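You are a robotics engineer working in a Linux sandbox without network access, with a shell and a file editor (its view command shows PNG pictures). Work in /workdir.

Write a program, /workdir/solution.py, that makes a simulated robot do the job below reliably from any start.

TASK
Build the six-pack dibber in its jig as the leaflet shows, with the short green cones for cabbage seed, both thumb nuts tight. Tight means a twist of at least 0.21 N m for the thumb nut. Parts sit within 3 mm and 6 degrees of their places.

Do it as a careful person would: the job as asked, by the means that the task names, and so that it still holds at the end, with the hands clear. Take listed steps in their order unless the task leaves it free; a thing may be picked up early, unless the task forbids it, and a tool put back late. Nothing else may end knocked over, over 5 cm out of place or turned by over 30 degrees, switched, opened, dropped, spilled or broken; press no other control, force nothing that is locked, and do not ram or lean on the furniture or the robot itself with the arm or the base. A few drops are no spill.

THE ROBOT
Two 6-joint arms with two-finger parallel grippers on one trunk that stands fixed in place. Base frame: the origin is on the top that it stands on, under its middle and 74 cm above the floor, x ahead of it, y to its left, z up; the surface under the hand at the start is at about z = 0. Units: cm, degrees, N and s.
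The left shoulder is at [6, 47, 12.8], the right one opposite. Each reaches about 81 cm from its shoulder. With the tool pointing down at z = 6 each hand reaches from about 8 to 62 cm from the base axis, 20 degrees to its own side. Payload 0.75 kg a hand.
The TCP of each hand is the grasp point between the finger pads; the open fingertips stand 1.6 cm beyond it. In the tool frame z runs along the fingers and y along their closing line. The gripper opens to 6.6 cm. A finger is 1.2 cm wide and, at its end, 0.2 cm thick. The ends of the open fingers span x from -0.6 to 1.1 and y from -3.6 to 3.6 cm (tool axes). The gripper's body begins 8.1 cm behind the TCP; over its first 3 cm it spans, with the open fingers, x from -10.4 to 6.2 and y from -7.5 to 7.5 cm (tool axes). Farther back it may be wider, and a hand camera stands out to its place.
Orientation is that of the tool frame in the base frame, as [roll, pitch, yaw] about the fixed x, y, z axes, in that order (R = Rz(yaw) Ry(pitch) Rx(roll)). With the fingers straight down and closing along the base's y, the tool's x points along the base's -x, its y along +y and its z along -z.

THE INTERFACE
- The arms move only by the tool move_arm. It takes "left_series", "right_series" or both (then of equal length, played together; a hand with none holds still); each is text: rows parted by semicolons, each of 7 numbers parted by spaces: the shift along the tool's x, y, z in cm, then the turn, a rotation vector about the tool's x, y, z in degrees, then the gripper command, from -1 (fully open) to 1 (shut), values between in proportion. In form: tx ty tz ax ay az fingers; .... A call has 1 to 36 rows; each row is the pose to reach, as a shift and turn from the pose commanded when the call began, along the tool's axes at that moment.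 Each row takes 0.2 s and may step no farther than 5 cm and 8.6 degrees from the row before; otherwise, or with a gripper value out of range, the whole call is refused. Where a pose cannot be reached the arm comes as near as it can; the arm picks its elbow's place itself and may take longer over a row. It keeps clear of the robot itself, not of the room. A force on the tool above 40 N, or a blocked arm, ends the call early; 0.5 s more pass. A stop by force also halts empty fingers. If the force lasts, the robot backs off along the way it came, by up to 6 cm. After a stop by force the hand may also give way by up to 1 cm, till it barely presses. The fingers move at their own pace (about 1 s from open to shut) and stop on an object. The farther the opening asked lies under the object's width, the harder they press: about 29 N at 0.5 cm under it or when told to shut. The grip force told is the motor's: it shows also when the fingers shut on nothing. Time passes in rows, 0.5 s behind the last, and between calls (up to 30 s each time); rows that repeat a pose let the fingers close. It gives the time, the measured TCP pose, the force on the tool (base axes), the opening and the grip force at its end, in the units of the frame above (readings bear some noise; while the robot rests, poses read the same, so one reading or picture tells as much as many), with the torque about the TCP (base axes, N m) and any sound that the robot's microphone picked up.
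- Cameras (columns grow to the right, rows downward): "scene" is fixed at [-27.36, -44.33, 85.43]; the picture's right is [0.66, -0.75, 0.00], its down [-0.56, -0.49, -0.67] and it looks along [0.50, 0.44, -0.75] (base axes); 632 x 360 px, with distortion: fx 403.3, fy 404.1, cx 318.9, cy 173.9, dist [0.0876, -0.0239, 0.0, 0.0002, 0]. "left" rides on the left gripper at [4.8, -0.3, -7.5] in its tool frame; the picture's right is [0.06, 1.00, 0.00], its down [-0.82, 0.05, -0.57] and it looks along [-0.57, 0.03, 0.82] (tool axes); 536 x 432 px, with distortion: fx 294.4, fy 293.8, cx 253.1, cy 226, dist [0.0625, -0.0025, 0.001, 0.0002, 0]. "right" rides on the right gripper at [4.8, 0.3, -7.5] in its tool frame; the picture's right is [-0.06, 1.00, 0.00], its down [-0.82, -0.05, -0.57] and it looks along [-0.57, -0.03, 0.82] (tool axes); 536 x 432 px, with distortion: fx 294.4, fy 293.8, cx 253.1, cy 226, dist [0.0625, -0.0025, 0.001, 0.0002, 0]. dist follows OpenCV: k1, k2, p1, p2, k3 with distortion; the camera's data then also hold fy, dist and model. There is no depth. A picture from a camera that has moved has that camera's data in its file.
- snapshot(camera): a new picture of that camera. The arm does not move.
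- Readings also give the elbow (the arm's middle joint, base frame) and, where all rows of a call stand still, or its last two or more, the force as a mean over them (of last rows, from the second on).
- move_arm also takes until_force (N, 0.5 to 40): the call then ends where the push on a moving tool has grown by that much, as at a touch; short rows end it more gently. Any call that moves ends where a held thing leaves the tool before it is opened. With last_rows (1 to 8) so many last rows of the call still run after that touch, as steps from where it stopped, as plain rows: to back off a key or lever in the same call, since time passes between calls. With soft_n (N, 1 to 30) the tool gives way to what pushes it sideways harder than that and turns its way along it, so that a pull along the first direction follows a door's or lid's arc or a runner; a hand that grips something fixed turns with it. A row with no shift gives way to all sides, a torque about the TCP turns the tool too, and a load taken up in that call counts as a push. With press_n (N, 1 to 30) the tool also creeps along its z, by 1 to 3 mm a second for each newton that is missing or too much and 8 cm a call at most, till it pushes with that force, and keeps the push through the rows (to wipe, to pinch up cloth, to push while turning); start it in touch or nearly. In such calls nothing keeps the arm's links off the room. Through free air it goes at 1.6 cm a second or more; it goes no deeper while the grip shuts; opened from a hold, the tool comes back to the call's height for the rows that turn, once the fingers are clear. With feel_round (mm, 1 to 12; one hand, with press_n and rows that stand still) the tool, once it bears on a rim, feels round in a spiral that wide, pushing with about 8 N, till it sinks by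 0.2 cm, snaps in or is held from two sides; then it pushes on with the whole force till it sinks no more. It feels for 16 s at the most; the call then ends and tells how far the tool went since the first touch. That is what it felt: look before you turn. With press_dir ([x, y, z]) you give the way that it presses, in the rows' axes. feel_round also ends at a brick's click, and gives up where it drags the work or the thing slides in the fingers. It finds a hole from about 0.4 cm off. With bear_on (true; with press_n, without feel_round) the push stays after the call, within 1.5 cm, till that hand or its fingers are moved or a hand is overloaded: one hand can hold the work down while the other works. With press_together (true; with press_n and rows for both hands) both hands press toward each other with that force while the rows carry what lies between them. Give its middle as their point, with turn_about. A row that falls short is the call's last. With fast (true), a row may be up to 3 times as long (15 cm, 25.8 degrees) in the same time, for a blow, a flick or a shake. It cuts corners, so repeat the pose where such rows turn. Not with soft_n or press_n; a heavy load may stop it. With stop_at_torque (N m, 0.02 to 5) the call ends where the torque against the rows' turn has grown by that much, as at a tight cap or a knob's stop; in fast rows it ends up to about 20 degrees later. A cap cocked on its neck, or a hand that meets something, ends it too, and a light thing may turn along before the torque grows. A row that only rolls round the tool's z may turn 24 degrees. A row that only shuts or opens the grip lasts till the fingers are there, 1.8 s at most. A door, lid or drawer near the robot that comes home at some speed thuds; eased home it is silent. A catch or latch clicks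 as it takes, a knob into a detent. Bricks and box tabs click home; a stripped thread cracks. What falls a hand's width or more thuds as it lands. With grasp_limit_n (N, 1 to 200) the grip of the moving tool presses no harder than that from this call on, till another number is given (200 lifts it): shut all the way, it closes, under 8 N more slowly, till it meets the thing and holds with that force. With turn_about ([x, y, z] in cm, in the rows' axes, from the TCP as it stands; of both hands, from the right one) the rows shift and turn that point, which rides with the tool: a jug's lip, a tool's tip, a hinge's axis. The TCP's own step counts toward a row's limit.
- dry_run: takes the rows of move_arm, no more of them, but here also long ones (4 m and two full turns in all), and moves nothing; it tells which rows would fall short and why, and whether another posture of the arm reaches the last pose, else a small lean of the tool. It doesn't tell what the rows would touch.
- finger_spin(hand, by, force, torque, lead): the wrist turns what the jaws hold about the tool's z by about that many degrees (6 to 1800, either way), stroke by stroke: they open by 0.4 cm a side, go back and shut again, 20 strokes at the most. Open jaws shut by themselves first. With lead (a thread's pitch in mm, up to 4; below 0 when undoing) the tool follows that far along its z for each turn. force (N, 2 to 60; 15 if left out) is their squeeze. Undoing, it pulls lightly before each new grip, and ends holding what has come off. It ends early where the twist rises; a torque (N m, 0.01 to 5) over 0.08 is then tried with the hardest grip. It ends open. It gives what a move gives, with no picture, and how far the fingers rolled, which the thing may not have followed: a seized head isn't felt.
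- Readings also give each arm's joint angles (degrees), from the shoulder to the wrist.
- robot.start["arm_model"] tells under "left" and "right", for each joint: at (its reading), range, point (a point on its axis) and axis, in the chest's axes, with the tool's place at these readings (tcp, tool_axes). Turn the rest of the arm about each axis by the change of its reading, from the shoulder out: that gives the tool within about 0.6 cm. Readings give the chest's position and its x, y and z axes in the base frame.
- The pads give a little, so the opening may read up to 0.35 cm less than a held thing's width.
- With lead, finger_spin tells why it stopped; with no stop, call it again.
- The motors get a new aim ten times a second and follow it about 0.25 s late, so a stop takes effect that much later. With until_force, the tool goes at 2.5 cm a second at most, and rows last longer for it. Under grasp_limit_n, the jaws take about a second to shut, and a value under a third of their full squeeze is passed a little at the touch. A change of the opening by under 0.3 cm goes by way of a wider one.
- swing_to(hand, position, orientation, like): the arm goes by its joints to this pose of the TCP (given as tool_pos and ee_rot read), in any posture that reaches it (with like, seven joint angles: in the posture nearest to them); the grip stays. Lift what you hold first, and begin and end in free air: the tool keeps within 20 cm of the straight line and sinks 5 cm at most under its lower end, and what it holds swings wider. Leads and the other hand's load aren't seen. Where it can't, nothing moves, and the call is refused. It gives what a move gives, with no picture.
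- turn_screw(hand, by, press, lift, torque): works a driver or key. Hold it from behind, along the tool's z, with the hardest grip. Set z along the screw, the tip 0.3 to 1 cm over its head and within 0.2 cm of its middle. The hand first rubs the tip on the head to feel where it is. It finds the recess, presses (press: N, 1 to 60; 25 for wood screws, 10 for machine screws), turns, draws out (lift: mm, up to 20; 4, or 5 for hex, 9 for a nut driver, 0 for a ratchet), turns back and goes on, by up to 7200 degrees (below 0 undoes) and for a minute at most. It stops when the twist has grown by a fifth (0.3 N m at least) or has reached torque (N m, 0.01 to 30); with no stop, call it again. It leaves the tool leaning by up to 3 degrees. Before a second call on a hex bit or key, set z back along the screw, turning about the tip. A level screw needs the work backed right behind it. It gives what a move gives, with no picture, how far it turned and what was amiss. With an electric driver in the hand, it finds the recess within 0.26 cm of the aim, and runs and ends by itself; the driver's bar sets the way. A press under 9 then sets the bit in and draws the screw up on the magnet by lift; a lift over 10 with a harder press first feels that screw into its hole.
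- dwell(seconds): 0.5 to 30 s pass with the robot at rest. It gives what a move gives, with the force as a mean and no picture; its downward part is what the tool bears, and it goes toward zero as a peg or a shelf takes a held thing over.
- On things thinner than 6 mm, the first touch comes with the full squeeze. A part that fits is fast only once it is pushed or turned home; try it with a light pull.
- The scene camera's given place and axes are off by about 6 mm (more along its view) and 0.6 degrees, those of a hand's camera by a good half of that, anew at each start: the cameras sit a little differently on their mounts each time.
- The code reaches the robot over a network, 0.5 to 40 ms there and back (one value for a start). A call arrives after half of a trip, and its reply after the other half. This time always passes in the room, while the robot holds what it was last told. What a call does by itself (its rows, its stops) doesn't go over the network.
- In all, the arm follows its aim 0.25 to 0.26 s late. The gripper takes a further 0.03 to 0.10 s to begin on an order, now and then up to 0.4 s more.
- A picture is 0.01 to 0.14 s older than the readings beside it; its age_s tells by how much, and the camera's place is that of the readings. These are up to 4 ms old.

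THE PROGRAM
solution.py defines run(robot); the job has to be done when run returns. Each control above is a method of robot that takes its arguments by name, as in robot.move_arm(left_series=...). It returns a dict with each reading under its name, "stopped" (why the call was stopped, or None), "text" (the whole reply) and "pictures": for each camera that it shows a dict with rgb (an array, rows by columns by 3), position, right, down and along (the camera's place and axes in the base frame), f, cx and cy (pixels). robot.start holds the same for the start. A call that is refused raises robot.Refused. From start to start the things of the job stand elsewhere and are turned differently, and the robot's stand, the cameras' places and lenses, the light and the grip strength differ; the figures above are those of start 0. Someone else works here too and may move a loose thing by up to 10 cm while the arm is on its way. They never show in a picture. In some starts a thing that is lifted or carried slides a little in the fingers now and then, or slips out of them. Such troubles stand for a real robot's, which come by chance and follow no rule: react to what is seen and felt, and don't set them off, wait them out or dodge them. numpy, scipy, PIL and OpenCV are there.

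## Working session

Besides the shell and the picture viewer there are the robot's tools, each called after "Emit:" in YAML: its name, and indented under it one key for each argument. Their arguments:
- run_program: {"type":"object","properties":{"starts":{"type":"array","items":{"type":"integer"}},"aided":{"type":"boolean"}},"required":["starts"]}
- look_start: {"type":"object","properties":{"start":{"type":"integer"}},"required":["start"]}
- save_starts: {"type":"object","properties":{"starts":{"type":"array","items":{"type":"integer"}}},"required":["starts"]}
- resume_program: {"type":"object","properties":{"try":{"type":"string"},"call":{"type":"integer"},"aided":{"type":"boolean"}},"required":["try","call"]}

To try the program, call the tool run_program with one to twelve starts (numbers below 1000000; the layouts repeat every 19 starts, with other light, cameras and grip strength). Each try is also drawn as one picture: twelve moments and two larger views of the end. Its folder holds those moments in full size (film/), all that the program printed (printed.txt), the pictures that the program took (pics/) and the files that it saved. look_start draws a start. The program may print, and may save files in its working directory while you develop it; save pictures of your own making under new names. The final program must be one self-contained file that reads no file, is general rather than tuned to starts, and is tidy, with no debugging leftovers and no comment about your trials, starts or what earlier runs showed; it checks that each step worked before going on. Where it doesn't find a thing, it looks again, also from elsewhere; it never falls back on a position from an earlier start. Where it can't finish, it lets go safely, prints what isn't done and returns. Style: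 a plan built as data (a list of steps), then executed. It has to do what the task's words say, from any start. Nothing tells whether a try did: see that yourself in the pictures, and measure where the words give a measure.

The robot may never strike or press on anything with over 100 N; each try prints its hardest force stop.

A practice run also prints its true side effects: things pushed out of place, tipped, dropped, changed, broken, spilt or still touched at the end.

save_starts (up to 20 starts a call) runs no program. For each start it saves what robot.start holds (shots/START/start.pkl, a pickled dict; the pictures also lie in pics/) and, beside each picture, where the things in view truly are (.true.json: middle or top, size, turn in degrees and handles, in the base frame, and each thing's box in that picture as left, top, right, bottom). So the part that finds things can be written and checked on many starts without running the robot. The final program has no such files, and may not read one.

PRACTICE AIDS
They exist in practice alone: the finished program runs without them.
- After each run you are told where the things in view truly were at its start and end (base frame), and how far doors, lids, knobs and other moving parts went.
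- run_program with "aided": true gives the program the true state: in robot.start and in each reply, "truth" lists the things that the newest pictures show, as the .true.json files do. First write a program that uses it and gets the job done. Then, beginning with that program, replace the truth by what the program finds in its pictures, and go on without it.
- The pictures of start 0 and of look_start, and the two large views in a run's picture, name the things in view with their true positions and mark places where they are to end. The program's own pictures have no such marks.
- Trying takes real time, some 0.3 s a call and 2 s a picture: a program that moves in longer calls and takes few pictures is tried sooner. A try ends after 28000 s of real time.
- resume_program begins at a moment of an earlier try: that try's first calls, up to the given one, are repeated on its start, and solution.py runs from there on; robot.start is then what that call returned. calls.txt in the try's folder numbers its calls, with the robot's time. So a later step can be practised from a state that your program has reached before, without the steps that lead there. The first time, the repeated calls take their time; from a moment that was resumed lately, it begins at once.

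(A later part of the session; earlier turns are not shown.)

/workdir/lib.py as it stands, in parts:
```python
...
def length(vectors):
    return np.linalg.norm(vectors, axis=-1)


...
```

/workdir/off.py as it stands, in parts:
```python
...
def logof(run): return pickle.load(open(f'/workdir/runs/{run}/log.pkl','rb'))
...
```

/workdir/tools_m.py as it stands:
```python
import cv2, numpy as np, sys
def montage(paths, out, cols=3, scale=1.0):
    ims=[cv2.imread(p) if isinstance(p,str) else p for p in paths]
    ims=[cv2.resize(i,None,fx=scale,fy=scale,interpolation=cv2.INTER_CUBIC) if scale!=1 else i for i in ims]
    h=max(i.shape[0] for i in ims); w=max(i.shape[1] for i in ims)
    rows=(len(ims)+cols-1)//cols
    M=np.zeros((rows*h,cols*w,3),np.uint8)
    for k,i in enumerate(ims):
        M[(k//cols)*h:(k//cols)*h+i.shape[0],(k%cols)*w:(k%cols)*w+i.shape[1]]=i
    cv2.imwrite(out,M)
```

Emit:
run_program:
  starts: [0]
  aided: true

```text
start 0: the program ran to its end; ended at 1310 s after 780 calls; force stops 0; side effects: none; picture: runs/021_start0/film.png
truly, at the start (base frame, cm): short cone middle [36.1, 30.1, 2.0], turned -71.0 degrees; short cone middle [40.2, 24.2, 2.0], turned -161.0 degrees; short cone middle [33.1, 21.9, 2.0], turned 97.0 degrees; short cone middle [17.5, 12.7, 2.0], turned 64.0 degrees; short cone middle [12.2, 14.4, 2.0], turned -66.0 degrees; short cone middle [29.9, -19.8, 2.0], turned 128.0 degrees; keeper plate middle [9.5, -20.3, 0.6], turned -106.0 degrees; dibber handle middle [21.2, -30.5, 1.0], turned -89.0 degrees; spacer middle [42.8, -13.6, 2.0], turned -144.0 degrees; spacer middle [39.2, -8.7, 2.0], turned -163.0 degrees; thumb nut middle [20.9, 5.8, 0.9], turned -173.0 degrees; thumb nut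 middle [13.1, -34.9, 0.9], turned 139.0 degrees; dibber plate middle [30.0, -5.0, 9.7], turned -90.0 degrees; long cone middle [23.8, 27.3, 4.1], turned -84.0 degrees; cone block middle [26.5, 25.3, 3.1], turned -84.0 degrees; long cone middle [28.1, 32.4, 4.1], turned -84.0 degrees
truly, at the end (base frame, cm): short cone middle [27.9, -5.1, 4.7], turned -15.0 degrees; keeper plate middle [30.0, -5.0, 7.3], turned -91.0 degrees; dibber handle middle [30.0, -5.0, 12.9], turned -91.0 degrees; spacer middle [30.1, 2.4, 9.9], turned -108.0 degrees; spacer middle [29.9, -12.4, 9.9], turned -68.0 degrees; thumb nut middle [30.1, 2.4, 14.8], turned 48.0 degrees; thumb nut middle [29.9, -12.4, 14.8], turned -137.0 degrees; long cone middle [28.1, 32.4, 4.1], turned -84.0 degrees; long cone middle [23.8, 27.3, 4.1], turned -84.0 degrees; cone block middle [26.5, 25.3, 3.1], turned -84.0 degrees
spin 160 0.10 z 14.21 [ 30.68 -12.24  16.22]
  [455] spin 315 0.05 z 14.21 [ 30.51 -12.59  16.14]
  [464] spin 160 0.09 z 14.10 [ 30.77 -12.16  16.02]
  [465] spin 315 0.07 z 14.10 [ 30.51 -12.65  15.96]
  [476] move_arm: stopped in row 3 (right hand): the torque grew by the amount asked; the commanded pose is now the measured one []
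  [476] spin 9 -0.09 z 13.99 [ 30.42 -12.45  15.94]
[478] thumb nut [30.4   2.46 15.55] 0 left tilt 0 cost 330.0 seat 1 
   before 0.74 [-0.09 -0.18 -0.    0.    0.    0.  ]
  [493] spin 160 0.05 z 14.65 [30.73  2.22 17.  ]
  [494] spin 320 0.03 z 14.65 [30.42  2.53 16.91]
  [495] spin 330 0.04 z 14.65 [30.45  2.56 16.91]
  [504] spin 160 0.09 z 14.54 [30.7   2.16 16.38]
  [505] spin 320 0.09 z 14.54 [30.29  2.6  16.32]
  [509] spin 330 0.05 z 14.54 [30.3   2.67 16.32]
  [517] spin 160 0.03 z 14.42 [30.68  2.17 16.29]
  [518] spin 320 0.05 z 14.42 [30.33  2.54 16.2 ]
  [519] spin 330 0.09 z 14.42 [30.34  2.65 16.23]
  [527] spin 160 0.04 z 14.31 [30.78  2.12 16.25]
  [528] spin 320 0.07 z 14.31 [30.36  2.47 16.18]
  [529] spin 330 0.06 z 14.31 [30.26  2.64 16.18]
  [540] spin 160 0.10 z 14.19 [30.73  2.2  16.18]
  [544] spin 320 0.11 z 14.19 [30.38  2.49 16.08]
[549] thumb nut [30.59  2.42 15.09] 0 left tilt 0 cost 330.0 seat 1 
   before 0.67 [-0.08  0.05 -0.    0.    0.    0.  ]
  [564] tight 4 0.08 w 3.07
  [568] tight 16 0.10 w 3.07
  [572] tight 28 0.09 w 3.07
  [576] tight 40 0.07 w 3.07
  [580] tight 52 0.09 w 3.07
  [593] tight 12 0.03 w 3.07
  [597] tight 24 0.05 w 3.07
  [601] tight 36 0.04 w 3.07
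  [605] tight 48 0.08 w 3.07
  [615] tight 12 0.10 w 3.02
  [619] tight 24 0.10 w 3.02
  [623] tight 36 0.12 w 3.02
  [627] tight 47 0.11 w 3.02
  [640] tight 11 0.10 w 3.09
  [644] tight 23 0.13 w 3.09
  [648] tight 34 0.11 w 3.09
  [652] tight 46 0.17 w 3.09
  [667] tight 8 0.15 w 3.02
  [671] tight 17 0.14 w 3.02
  [675] tight 27 0.15 w 3.02
  [679] tight 36 0.17 w 3.02
  [683] tight 44 0.19 w 3.02
  [687] tight 51 0.19 w 3.02
  [702] tight 6 0.21 w 3.07
  [706] tight 11 0.23 w 3.07
  [710] tight 15 0.23 w 3.07
  [714] tight 19 0.25 w 3.07
  [718] tight 22 0.23 w 3.07
  [722] tight 26 0.35 w 3.09
[724] thumb nut [ 30.57 -12.34  14.89] 0 right tilt -13 cost 120.0 seat 0 
   before 0.75 [-0.14  0.18 -0.    0.    0.   -0.  ]
  [740] tight 4 0.32 w 3.02
[742] thumb nut [30.57  2.32 15.01] 0 left tilt -13 cost 300.0 seat 1 
   before 0.78 [-0.15  0.02 -0.    0.    0.    0.  ]
  [775] tight 4 0.54 w 3.04
DONE
calls 780 cpu 35
```

View /workdir/runs/021_start0/film.png

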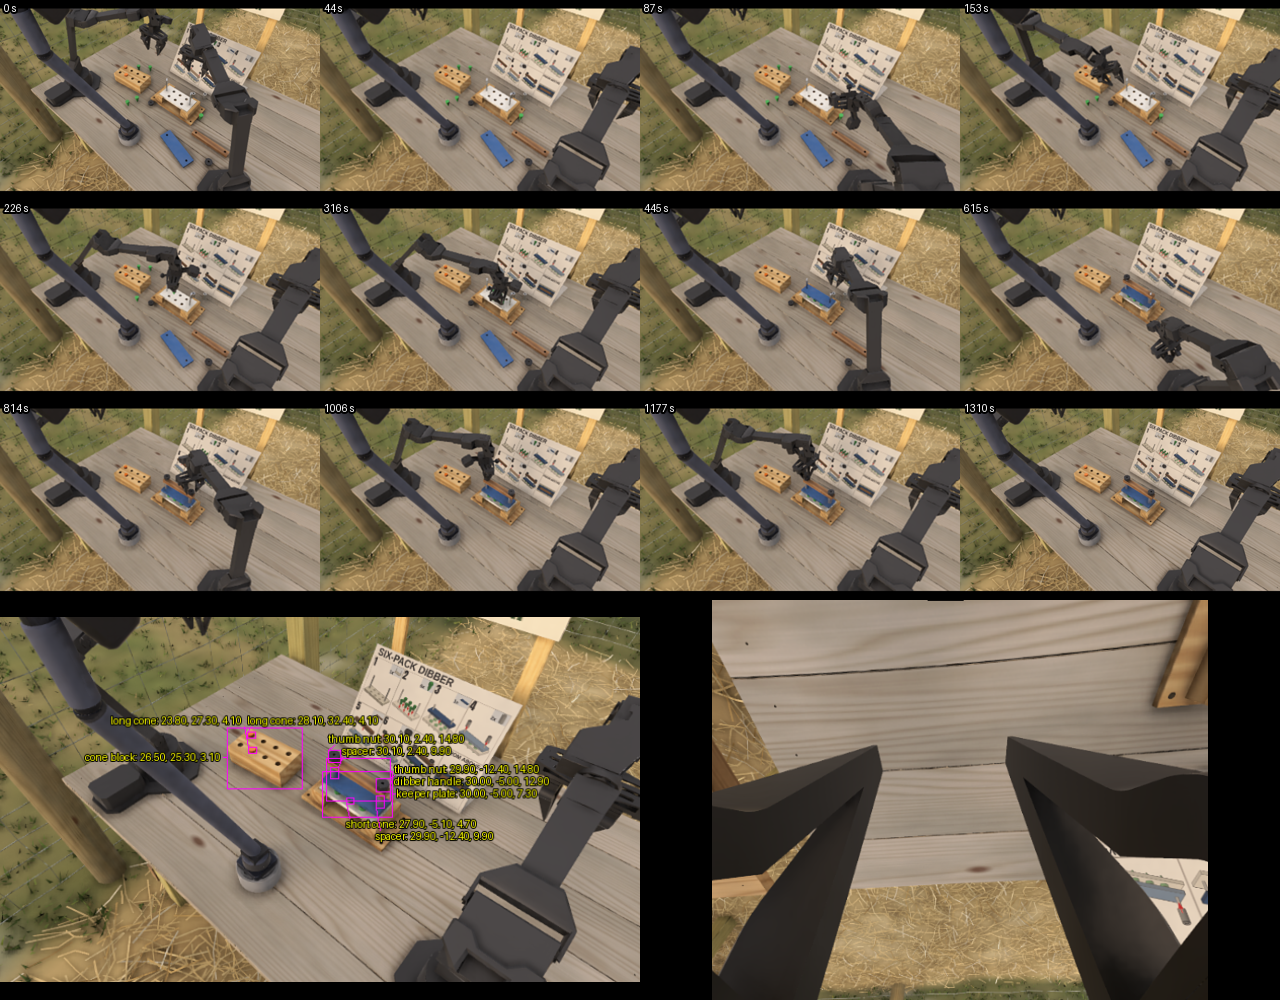

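```bash
cd /workdir && head -c 9000 runs/021_start0/printed.txt
```

```text
  [71] calibrated 22 0.19
  [71] parts leaflet True block [26.77 25.32] [('short ', 12.5, 14.3, 2.0, 0), ('short ', 17.8, 12.6, 2.0, 0), ('short ', 36.3, 30.1, 2.0, 0), ('short ', 30.4, -19.8, 1.8, 0), ('short ', 33.4, 22.0, 2.0, 0), ('short ', 40.5, 24.3, 1.9, 0), ('keeper', 10.0, -20.4, 0.6, 0), ('spacer', 39.6, -8.7, 1.9, 0), ('spacer', 43.2, -13.6, 1.8, 0), ('handle', 21.7, -30.5, 1.0, 0), ('thumb ', 13.7, -35.1, 0.8, 0), ('thumb ', 21.3, 5.7, 1.0, 0)]
[71] short cone [ 30.39 -19.82   1.84] 0 right tilt -5 cost 0.0 seat 2 
   before 0.91 [-0.04 -0.1   0.    0.    0.    0.  ]
   held 0.92 [ 0.01 -0.03  0.   -0.   -0.   -0.  ]
   held 0.92 [ 0.01  0.01 -0.    0.   -0.    0.  ]
   held 0.97 [-0.01 -0.04  0.    0.    0.    0.  ]
   held 0.94 [-0.01 -0.02  0.    0.   -0.    0.  ]
  [91] down 2.2 lag 0.08
   held 0.91 [ 0.   -0.02  0.   -0.    0.    0.  ]
  [93] down 0.4 lag -0.02
   placed 1.0 [-0.02 -0.07 -0.17  0.01 -0.14 -0.  ]
[96] short cone [12.54 14.28  2.02] 0 left tilt -5 cost 0.1 seat 3 
   before 0.93 [-0.01 -0.03  0.    0.    0.    0.  ]
   held 1.0 [-0.08 -0.02  0.   -0.   -0.   -0.  ]
   held 0.97 [-0.02  0.02 -0.    0.    0.   -0.  ]
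   held 0.97 [-0.01 -0.01  0.    0.   -0.    0.  ]
   held 1.0 [-0. -0.  0. -0. -0.  0.]
  [122] down 2.2 lag -0.13
   held 1.0 [-0.01  0.   -0.   -0.   -0.   -0.  ]
  [124] down 0.4 lag -0.00
   placed 1.0 [ 0.04 -0.   -0.12 -0.15 -0.08 -0.  ]
[127] short cone [36.35 30.15  1.97] 0 left tilt -10 cost 0.1 seat 0 
   before 0.77 [ 0.02 -0.07  0.    0.    0.    0.  ]
   held 0.6 [-0.09 -0.07  0.    0.   -0.    0.  ]
   held 0.95 [ 0.03  0.06  0.   -0.    0.    0.  ]
   held 0.8 [-0.04 -0.    0.    0.   -0.   -0.  ]
   held 0.77 [ 0.01  0.01 -0.   -0.    0.   -0.  ]
  [148] down 2.2 lag -0.25
   held 0.83 [ 0.    0.01  0.    0.   -0.    0.  ]
  [150] down 0.4 lag 0.24
   placed 1.0 [-0.08 -0.06 -0.13  0.09 -0.1   0.  ]
[153] short cone [17.82 12.64  2.  ] 0 left tilt -15 cost 0.3 seat 4 
   before 0.88 [ 0.    0.03  0.    0.    0.   -0.  ]
   held 0.98 [-0.05  0.    0.   -0.   -0.   -0.  ]
   held 0.92 [-0.    0.02  0.    0.    0.    0.  ]
   held 0.9 [-0.01 -0.01  0.    0.    0.    0.  ]
   held 0.82 [-0.01 -0.01  0.   -0.    0.   -0.  ]
  [181] down 2.2 lag -0.23
   held 0.92 [ 0.   -0.03  0.    0.   -0.    0.  ]
  [183] down 0.4 lag 0.13
   placed 1.0 [-0.05  0.02 -0.16  0.16 -0.06 -0.  ]
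[186] short cone [40.46 24.27  1.91] 0 left tilt -20 cost 0.5 seat 1 
   before 0.87 [ 0.02 -0.06  0.    0.    0.    0.  ]
   held 0.91 [-0.06 -0.05  0.   -0.   -0.    0.  ]
   held 0.94 [-0.01  0.    0.    0.    0.   -0.  ]
   held 0.94 [-0.01  0.   -0.    0.    0.   -0.  ]
   held 0.87 [-0.01 -0.    0.   -0.   -0.    0.  ]
  [206] down 2.2 lag 0.20
   held 0.96 [ 0.01  0.01  0.    0.   -0.   -0.  ]
  [208] down 0.4 lag 0.21
   placed 0.97 [ 0.01 -0.07 -0.14  0.32 -0.09  0.  ]
[211] short cone [33.35 22.    2.  ] 0 left tilt 30 cost 2.1 seat 5 
   before 0.89 [ 0.1  -0.06  0.    0.    0.    0.  ]
   held 0.97 [-0.13 -0.    0.    0.    0.    0.  ]
   held 1.0 [-0.   -0.01  0.    0.   -0.   -0.  ]
   held 1.0 [ 0.01  0.01 -0.    0.   -0.    0.  ]
   held 1.0 [ 0.  0.  0. -0.  0.  0.]
  [226] down 2.2 lag -0.20
   held 1.0 [ 0. -0.  0. -0. -0. -0.]
  [228] down 0.4 lag 0.03
   placed 1.0 [-0.07 -0.02 -0.09  0.05 -0.11 -0.  ]
[231] keeper plate [ 10.01 -20.44   0.63] 0 right tilt 0 cost 0.0 seat 0 
   before 1.0 [-0.04 -0.06  0.    0.    0.    0.15]
   held 0.99 [ 0.09 -0.06 -0.   -0.   -0.   -0.14]
   held 0.97 [-0.   -0.03 -0.   -0.   -0.    0.11]
   held 0.93 [-0.    0.    0.    0.   -0.    0.08]
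   held 0.94 [-0.01  0.02  0.   -0.    0.   -0.06]
  [250] down 7.1 lag -0.08
   held 0.35 [-0.02 -0.05  0.   -0.    0.   -1.88]
   slid 0.98 [ 0.13 -0.01 -0.12  0.25  5.1  -0.33]
  [252] down 0.2 lag 1.03
   held 1.0 [ 0.04 -0.    0.    0.    0.    0.05]
   held 0.95 [-0. -0.  0. -0.  0.  0.]
  [265] down 7.1 lag -0.07
   held 0.99 [-0.    0.01  0.   -0.    0.   -0.05]
  [267] down 0.2 lag 0.19
   placed 0.99 [ 0.09 -0.06 -0.17  0.11 -0.31 -0.34]
[270] spacer [39.59 -8.68  1.88] 0 right tilt 0 cost 0.0 seat 0 
   before 0.99 [ 0.04 -0.12  0.    0.    0.    0.  ]
   held 1.0 [-0.07 -0.06  0.    0.   -0.    0.  ]
   held 0.95 [ 0.   -0.01  0.   -0.   -0.   -0.  ]
   held 1.0 [-0.01  0.01 -0.    0.    0.    0.  ]
   held 1.0 [ 0.  0.  0.  0.  0. -0.]
  [290] down 5.9 lag -0.05
   held 0.98 [ 0.   -0.03  0.    0.    0.   -0.  ]
  [292] down 0.2 lag 0.01
   placed 0.94 [-0.11 -0.02 -0.03 -0.01 -0.12 -0.  ]
[295] spacer [ 43.21 -13.56   1.82] 0 right tilt -10 cost 0.1 seat 1 
   before 1.0 [-0.   -0.11  0.    0.    0.    0.  ]
   held 1.0 [ 0.04 -0.07  0.   -0.    0.    0.  ]
   held 0.73 [ 0.   -0.01 -0.   -0.   -0.    0.  ]
   slid 0.72 [ 0.09 -0.01 -0.14  0.26  0.37 -0.02]
   held 0.95 [ 0.01  0.   -0.    0.   -0.    0.  ]
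   held 1.0 [ 0.   -0.01  0.   -0.   -0.   -0.  ]
  [315] down 5.9 lag -0.07
   held 0.85 [ 0.08 -0.01 -0.    0.   -0.    0.  ]
  [317] down 0.2 lag 0.40
   placed 0.93 [-0.09 -0.07 -0.12  0.05  0.17  0.  ]
[320] handle [ 21.74 -30.53   0.99] 0 right tilt 0 cost 0.0 seat 0 
   before 1.0 [-0.09 -0.07  0.    0.    0.   -0.  ]
   held 0.99 [ 0.06 -0.06 -0.   -0.    0.    0.39]
   held 0.84 [-0.   -0.02  0.   -0.   -0.   -0.36]
   held 0.9 [ 0.    0.02  0.   -0.   -0.    0.23]
   held 0.88 [-0.02  0.    0.    0.    0.    0.01]
  [336] down 1.9 lag -0.01
   held 0.66 [-0.32  0.    0.    0.   -0.    0.2 ]
   slid 0.83 [ 0.35 -0.02 -0.16  0.17  2.08 -0.25]
  [338] down 0.2 lag 0.21
   placed 0.88 [-0.06 -0.11 -0.05  0.06  0.1  -0.16]
[341] thumb nut [21.28  5.74  0.95] 0 left tilt 0 cost 0.1 seat 1 
   before 0.73 [-0.    0.01  0.    0.    0.    0.  ]
   held 0.68 [-0.11 -0.01  0.    0.    0.    0.  ]
   held 0.97 [-0.01 -0.    0.    0.    0.   -0.  ]
   held 0.95 [-0.01 -0.01 -0.   -0.   -0.    0.  ]
   held 0.9 [-0.08  0.01 -0.   -0.    0.    0.  ]
  [365] down -0.3 lag 0.02
   placed 0.72 [ 0.01 -0.01 -0.27  0.78 -0.06  0.  ]
[370] thumb nut [ 13.65 -35.07   0.85] 0 right tilt 13 cost 2.2 seat 0 
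   before 0.76 [-0.05 -0.12  0.    0.    0.    0.  ]
   held 0.81 [ 0.12 -0.1   0.   -0.    0.    0.  ]
   held 0.62 [ 0.    0.02 -0.    0.    0.   -0.  ]
   held 0.69 [ 0.01 -0.03  0.    0.    0.    0.  ]
   held 0.69 [-0.01  0.01 -0.   -0.    0.    0.  ]
  [391] down -0.3 lag -0.10
   placed 0.78 [-0.   -0.06 -0.05  0.04  0.27 -0.  ]
[396] thumb nut [ 30.44 -12.34  15.55] 0 right tilt 0 cost 315.0 seat 0 
   before 0.77 [-0.11  0.06 -0.    0.    0.   -0.  ]
  [409] spin 160 0.02 z 14.65 [ 30.76 -12.15  16.63]
  [410] spin 315 0.06 z 14.65 [ 30.51 -12.7   16.55]
  [419] spin 160 0.04 z 14.54 [ 30.71 -12.23  16.65]
  [420] spin 315 0.10 z 14.54 [ 30.52 -12.65  16.58]
  [431] spin 160 0.05 z 14.43 [ 30.71 -12.16  16.29]
  [432] spin 315 0.06 z 14.43 [ 30.52 -12.65  16.22]
  [441] spin 160 0.09 z 14.32 [ 30.72 -12.2   16.27]
  [442] spin 315 0.04 z 14.32 [ 30.47 -12.7   16.19]
  [451] spin 160 0.10 z 14.21 [ 30.68 -12.24  16.22]
  [455] spin 315 0.05 z 14.21 [ 30.51 -12.59  16.14]
  [464] spin 160 0.09 z 14.10 [ 30.77 -12.16  16.02]
  [465] spin 315 0.07 z 14.10 [ 30.51 -12.65  15.96]
  [476] move_arm: stopped in row 3 (right hand): the torque grew by the amount asked; the commanded pose is now the measured one []
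  [476] spin 9 -0.09 z 13.99 [ 30.42 -12.45  15.94]
[478] thumb nut [30.4   2.46 15.55] 0 left tilt 0 cost 330.0 seat 1 
   before 0.74 [-0.09 -0.18 -0.    0.    0.    0.  ]
  [493] spin 160 0.05 z 14.65 [30.73  2.22 17.  ]
  [494] spin 320 0.03 z 14.65 [30.42  2.53 16.91]
  [495] spin 330 0.04 z 14.65 [30.45  2.56 16.91]
  [504] spin 160 0.09 z 14.54 [30.7   2.16 16.38]
  [505] spin 320 0.09 z 14.54 [30.29  2.6  16.32]
  [509] spin 330 0.05 z 14.54 [30.3   2.67 16.32]
  [517] spin 160 0.03 z 14.42 [30.68  2.17 16.29]
  [518] spin 320 0.05 z 14.42 [30.33  2.54 16.2 ]
  [519] spin 330 0.09 z 14.42 [30.34  2.65 16.23]
  [527] spin 160 0.04 z 14.31 [30.78  2.12 16.25]
  [528] spin 320 0.07 z 14.31 [30.36  2.47 16.18]
  [529] spin 330 0.06 z 14.31 [30.26  2.64 16.18]
  [540] spin 160 0.10 z 14.19 [30.73  2.2  16.18]
  [544] spin 320 0.11 z 14.19 [30.38  2.49 16.08]
[549] thumb nut [30.59  2.42 15.09] 0 left tilt 0 cost 330.0 seat 1 
   before 0.67 [-0.08  0.05 -0.    0.    0.    0.  ]
  [564] tight 4 0.08 w 3.07
  [568] tight 16 0.10 w 3.07
  [572] tight 28 0.09 w 3.07
  [576] tight 40 0.07 w 3.07
  [580] tight 52 0.09 w 3.07
  [593] tight 12 0.03 w 3.07
  [597] tight 24 0.05 w 3.07
  [601] tight 36 0.04 w 3.07
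  [605] tight 48 0.08 w 3.07
  [615] tight 12 0.10 w 3.02
  [619] tight 24 0.10 w 3.02
  [623] tight 36 0.12 w 3.02
  [627] tight 47 0.11 w 3.02
  [640] tight 11 0.10 w 3.09
  [644] tight 23 0.13 w 3.09
  [648] tight 34 0.11 w 3.09
  [652] tight 46 0.17 w 3.09
  [667] tight 8 0.15 w 3.02
  [671] tight 17 0.14 w 3.02
  [675] tight 27 0.15 w 3.02
  [679] tight 36 0.17 w 3.02
  [683] tight 44 0.19 w 3.02
  [687] tight 51 0.19 w 3.02
  [702] tight 6 0.21 w 3.07
  [706] tight 11 0.23 w 3.07
  [710
```

```bash
cd /workdir; cat > t30.py <<'E'
from off import *
L=logof(sys.argv[1]); a,b=int(sys.argv[2]),int(sys.argv[3]); hand=None
last=None
for i,(name,k,o) in enumerate(L[a:b],a+1):
    if name!='move_arm': continue
    hand='left' if 'left_series' in k else 'right'
    rows=k[hand+'_series'].split(';'); r=np.array(rows[-1].split(),float)
    R=Rotation.from_euler('xyz',o[hand+'_ee_rot'],degrees=True).as_matrix(); p=np.array(o[hand+'_tool_pos'])
    nuts=[t for t in o.get('truth',[]) if t['name']=='thumb nut' and length(np.array(t['centre'][:2])-p[:2])<4]
    if len(rows)==1: 
        print(' %.2f'%(-R[:,2]@o[hand+'_wrist_torque']),end=''); continue
    print('\n%d %s roll %4.0f g%.1f w%.2f F%s T%s'%(i,hand[0],r[5],r[6],o[hand+'_width'],np.round(o[hand+'_wrist_force']).astype(int),np.round(o[hand+'_wrist_torque'],2)),[(t['centre'],t['yaw'],t.get('tilt')) for t in nuts],'tw %.2f'%(-R[:,2]@o[hand+'_wrist_torque']),end='')
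E
python t30.py 021_start0 640 780
```

```text
641 l roll   12 g1.0 w3.09 F[-5 10  0] T[-0.08 -0.18  0.14] [([30.1, 2.4, 14.8], 142.0, 0)] tw 0.14 0.09 0.11 0.10
645 l roll   11 g1.0 w3.09 F[-6 12  1] T[-0.23 -0.34  0.12] [([30.1, 2.4, 14.8], 132.0, 0)] tw 0.12 0.08 0.09 0.06
649 l roll   12 g1.0 w3.09 F[-7 14  0] T[-0.24 -0.33  0.16] [([30.1, 2.4, 14.8], 120.0, 0)] tw 0.16 0.11 0.17 0.15
653 l roll    0 g-0.4 w4.50 F[ 4 -8  4] T[0.24 0.03 0.02] [([30.1, 2.4, 14.8], 120.0, 0)] tw 0.02
654 l roll  -47 g-0.4 w4.50 F[ 3 -6 -2] T[-0.18 -0.12  0.01] [([30.1, 2.4, 14.8], 120.0, 0)] tw 0.01
655 l roll    0 g-0.4 w4.50 F[-7 12 -4] T[-0.14 -0.19  0.  ] [([30.1, 2.4, 14.8], 120.0, 0)] tw -0.00
656 l roll    0 g-0.4 w4.50 F[-2  4  0] T[ 0.12  0.16 -0.01] [([30.1, 2.4, 14.8], 120.0, 0)] tw -0.01
657 l roll    0 g-0.4 w4.50 F[-5  9 -3] T[-0.21 -0.04  0.01] [([30.1, 2.4, 14.8], 120.0, 0)] tw 0.01
658 l roll    0 g-0.4 w4.50 F[-3  6 -3] T[ 0.07  0.16 -0.03] [([30.1, 2.4, 14.8], 120.0, 0)] tw -0.03
659 l roll    0 g-0.4 w4.50 F[  9 -16   2] T[ 0.16  0.21 -0.03] [([30.1, 2.4, 14.8], 120.0, 0)] tw -0.03 0.00 0.03 -0.00
663 l roll    0 g1.0 w3.02 F[0 0 0] T[-0.11 -0.2   0.01] [([30.1, 2.4, 14.8], 120.0, 0)] tw 0.01
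664 l roll    8 g1.0 w3.02 F[-4  7 -6] T[-0.09 -0.3   0.19] [([30.0, 2.4, 15.0], 113.0, 1)] tw 0.19 0.14 0.14 0.14
668 l roll    9 g1.0 w3.02 F[ 1 -2 -1] T[ 0.06 -0.03  0.19] [([30.0, 2.4, 14.9], 104.0, 1)] tw 0.19 0.14 0.12 0.10
672 l roll   10 g1.0 w3.02 F[-1  2 -1] T[-0.02  0.26  0.2 ] [([30.1, 2.4, 14.8], 94.0, 0)] tw 0.20 0.14 0.14 0.14
676 l roll    9 g1.0 w3.02 F[-8 14 -9] T[ 0.01 -0.01  0.23] [([30.1, 2.4, 14.9], 85.0, 1)] tw 0.23 0.17 0.16 0.10
680 l roll    8 g1.0 w3.02 F[  7 -12   7] T[0.31 0.02 0.21] [([30.1, 2.4, 14.8], 77.0, 0)] tw 0.21 0.21 0.17 0.15
684 l roll    7 g1.0 w3.02 F[-8 13 -7] T[-0.28  0.04  0.24] [([30.1, 2.4, 14.8], 71.0, 0)] tw 0.24 0.22 0.18 0.15
688 l roll    0 g-0.4 w4.50 F[ 4 -8  3] T[0.28 0.03 0.04] [([30.1, 2.4, 14.8], 70.0, 0)] tw 0.04
689 l roll  -52 g-0.4 w4.50 F[ 1 -3 -3] T[-0.16 -0.17 -0.01] [([30.1, 2.4, 14.8], 70.0, 0)] tw -0.01
690 l roll    0 g-0.4 w4.50 F[-1  1  0] T[ 0.24  0.03 -0.01] [([30.1, 2.4, 14.8], 70.0, 0)] tw -0.01
691 l roll    0 g-0.4 w4.50 F[-1  3 -1] T[0.19 0.02 0.  ] [([30.1, 2.4, 14.8], 70.0, 0)] tw 0.00
692 l roll    0 g-0.4 w4.50 F[-6 12 -4] T[-0.16 -0.16  0.03] [([30.1, 2.4, 14.8], 70.0, 0)] tw 0.03
693 l roll   -0 g-0.4 w4.50 F[  8 -16   3] T[ 0.23  0.04 -0.01] [([30.1, 2.4, 14.8], 70.0, 0)] tw -0.01
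694 l roll    0 g-0.4 w4.50 F[ 0  1 -4] T[-0.19 -0.03 -0.02] [([30.1, 2.4, 14.8], 70.0, 0)] tw -0.02 0.01 -0.03 0.02
698 l roll    0 g1.0 w3.07 F[ 3 -5  1] T[0.24 0.14 0.01] [([30.1, 2.4, 14.8], 70.0, 0)] tw 0.01
699 l roll    6 g1.0 w3.07 F[-2  0  7] T[-0.01  0.15  0.26] [([30.1, 2.4, 14.8], 66.0, 0)] tw 0.26 0.26 0.17 0.13
703 l roll    5 g1.0 w3.07 F[ 3 -5  7] T[ 0.23 -0.08  0.27] [([30.1, 2.4, 14.8], 61.0, 0)] tw 0.27 0.22 0.19 0.21
707 l roll    4 g1.0 w3.07 F[ 2 -2  4] T[0.19 0.32 0.24] [([30.1, 2.4, 14.8], 57.0, 0)] tw 0.24 0.22 0.25 0.18
711 l roll    4 g1.0 w3.07 F[-5 11  0] T[-0.23  0.15  0.29] [([30.1, 2.4, 14.8], 53.0, 0)] tw 0.29 0.25 0.24 0.21
715 l roll    3 g1.0 w3.07 F[-4  6  1] T[-0.06  0.22  0.29] [([30.1, 2.4, 14.8], 50.0, 0)] tw 0.29 0.22 0.22 0.17
719 l roll    4 g1.0 w3.09 F[-4  4  1] T[-0.01  0.17  0.36] [([30.1, 2.4, 14.8], 48.0, 0)] tw 0.36 0.35 0.35 0.32
723 l roll   -0 g-0.4 w4.50 F[ 4 -9  4] T[ 0.25 -0.01  0.  ] [([30.1, 2.4, 14.8], 48.0, 0)] tw 0.00
724 l roll   -2 g-0.4 w4.50 F[-7 14 -6] T[-0.25 -0.04 -0.02] [([30.1, 2.4, 14.8], 48.0, 0)] tw -0.02
725 l roll   81 g-0.4 w4.50 F[8 0 6] T[-0.04 -0.19 -0.05] [] tw -0.05
726 r roll -148 g-0.4 w4.58 F[-6 -7 -3] T[-0.15 -0.02  0.03] [([29.9, -12.4, 14.8], -136.0, 0)] tw -0.01
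728 r roll    0 g-0.4 w4.58 F[7 8 3] T[-0.15  0.2   0.08] [([29.9, -12.4, 14.8], -136.0, 0)] tw 0.00
729 r roll    1 g-0.4 w4.58 F[-1 -1  3] T[-0.11  0.17  0.03] [([29.9, -12.4, 14.8], -136.0, 0)] tw -0.03
730 r roll   -0 g-0.4 w4.58 F[ 4  4 -3] T[ 0.25 -0.12 -0.11] [([29.9, -12.4, 14.8], -136.0, 0)] tw -0.02
731 r roll   -0 g-0.4 w4.58 F[ 1  0 -3] T[-0.03 -0.08  0.  ] [([29.9, -12.4, 14.8], -136.0, 0)] tw 0.01
732 r roll    0 g-0.4 w4.58 F[8 8 2] T[-0.27  0.13  0.11] [([29.9, -12.4, 14.8], -136.0, 0)] tw 0.01 0.04 0.03 0.03
736 r roll   -0 g1.0 w3.02 F[0 1 0] T[ 0.13 -0.2  -0.07] [([29.9, -12.4, 14.8], -136.0, 0)] tw 0.00
737 r roll    4 g1.0 w3.02 F[8 8 1] T[-0.18  0.13  0.47] [([29.9, -12.5, 14.8], -136.0, 0)] tw 0.38 0.35 0.32 0.32
741 r roll   -0 g-0.4 w4.50 F[3 4 0] T[-0.05 -0.07  0.06] [([29.9, -12.5, 14.8], -137.0, 0)] tw 0.06
742 r roll   -1 g-0.4 w4.50 F[-1  0 -5] T[ 0.14 -0.28 -0.04] [([29.9, -12.5, 14.8], -137.0, 0)] tw 0.05
743 r roll  143 g-0.4 w4.50 F[6 0 3] T[ 0.07 -0.27  0.02] [] tw 0.04
744 l roll  -90 g-0.4 w4.50 F[-7 14 -6] T[-0.1   0.05 -0.08] [([30.1, 2.3, 14.8], 48.0, 0)] tw -0.09
746 l roll    0 g-0.4 w4.50 F[-7 12 -4] T[-0.02  0.09 -0.02] [([30.1, 2.3, 14.8], 48.0, 0)] tw -0.04
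747 l roll    0 g-0.4 w4.50 F[-7 14 -4] T[-0.26 -0.03 -0.03] [([30.1, 2.3, 14.8], 48.0, 0)] tw -0.03
748 l roll    0 g-0.4 w4.50 F[ 2 -6  4] T[0.14 0.21 0.  ] [([30.1, 2.3, 14.8], 48.0, 0)] tw -0.05
749 l roll   -0 g-0.4 w4.50 F[-6 10 -3] T[-0.24 -0.02 -0.06] [([30.1, 2.3, 14.8], 48.0, 0)] tw -0.06
750 l roll   -0 g-0.4 w4.50 F[ 0 -2 -1] T[-0.14 -0.1  -0.03] [([30.1, 2.3, 14.8], 48.0, 0)] tw -0.00
751 l roll    1 g-0.4 w4.50 F[  5 -11   3] T[0.21 0.1  0.05] [([30.1, 2.3, 14.8], 48.0, 0)] tw 0.03
752 l roll   -1 g-0.4 w4.50 F[ 3 -5 -2] T[-0.15 -0.15 -0.02] [([30.1, 2.3, 14.8], 48.0, 0)] tw 0.02
753 l roll    1 g-0.4 w4.50 F[ 10 -20   4] T[0.22 0.06 0.06] [([30.1, 2.3, 14.8], 48.0, 0)] tw 0.05
754 l roll   -0 g-0.4 w4.50 F[  9 -20   4] T[ 0.19  0.19 -0.03] [([30.1, 2.3, 14.8], 48.0, 0)] tw -0.08
755 l roll   -0 g-0.4 w4.50 F[  9 -17   2] T[0.13 0.12 0.03] [([30.1, 2.3, 14.8], 48.0, 0)] tw -0.00
756 l roll    0 g-0.4 w4.50 F[ 10 -18   3] T[0.2  0.09 0.  ] [([30.1, 2.3, 14.8], 48.0, 0)] tw -0.02
757 l roll   -0 g-0.4 w4.50 F[  9 -23   3] T[0.22 0.13 0.  ] [([30.1, 2.3, 14.8], 48.0, 0)] tw -0.03
758 l roll   -0 g-0.4 w4.50 F[ 4 -8 -1] T[0.11 0.02 0.01] [([30.1, 2.3, 14.8], 48.0, 0)] tw 0.01
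759 l roll   -0 g-0.4 w4.50 F[ 11 -21   4] T[0.27 0.05 0.06] [([30.1, 2.3, 14.8], 48.0, 0)] tw 0.05
760 l roll   -0 g-0.4 w4.50 F[ 1  0 -5] T[-0.15 -0.01 -0.01] [([30.1, 2.3, 14.8], 48.0, 0)] tw -0.01
761 l roll   -0 g-0.4 w4.50 F[ 0  2 -4] T[-0.17 -0.12 -0.02] [([30.1, 2.3, 14.8], 48.0, 0)] tw 0.01
762 l roll    0 g-0.4 w4.50 F[-2  5 -5] T[-0.28 -0.01 -0.01] [([30.1, 2.3, 14.8], 48.0, 0)] tw -0.02
763 l roll   -0 g-0.4 w4.50 F[ 4 -8  0] T[0.27 0.   0.02] [([30.1, 2.3, 14.8], 48.0, 0)] tw 0.03
764 l roll   -0 g-0.4 w4.50 F[  9 -16   2] T[0.11 0.01 0.  ] [([30.1, 2.3, 14.8], 48.0, 0)] tw 0.00
765 l roll   -0 g-0.4 w4.50 F[  7 -15   1] T[0.   0.02 0.02] [([30.1, 2.3, 14.8], 48.0, 0)] tw 0.01
766 l roll    1 g-0.4 w4.50 F[ 10 -21   4] T[0.15 0.23 0.01] [([30.1, 2.3, 14.8], 48.0, 0)] tw -0.05
767 l roll   -1 g-0.4 w4.50 F[  7 -14   1] T[0.15 0.21 0.01] [([30.1, 2.3, 14.8], 48.0, 0)] tw -0.04 -0.04 0.01 -0.01
771 l roll    0 g1.0 w3.04 F[-1  4 -1] T[-0.05  0.01  0.  ] [([30.1, 2.3, 14.8], 48.0, 0)] tw -0.00
772 l roll    4 g1.0 w3.04 F[  7 -19   2] T[0.14 0.35 0.61] [([30.1, 2.4, 14.8], 48.0, 0)] tw 0.51 0.53 0.51 0.55
776 l roll    0 g-0.4 w4.52 F[-6 12 -6] T[-0.26 -0.04 -0.05] [([30.1, 2.4, 14.8], 48.0, 0)] tw -0.04
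777 l roll   -0 g-0.4 w4.52 F[ 0 -1 -5] T[-0.26 -0.05 -0.05] [([30.1, 2.4, 14.8], 48.0, 0)] tw -0.04
779 l roll   90 g-0.4 w4.52 F[ 5 -1  5] T[0.08 0.21 0.02] [] tw 0.02
780 r roll    0 g-0.4 w4.50 F[4 0 6] T[0.08 0.3  0.12] [] tw 0.10
```

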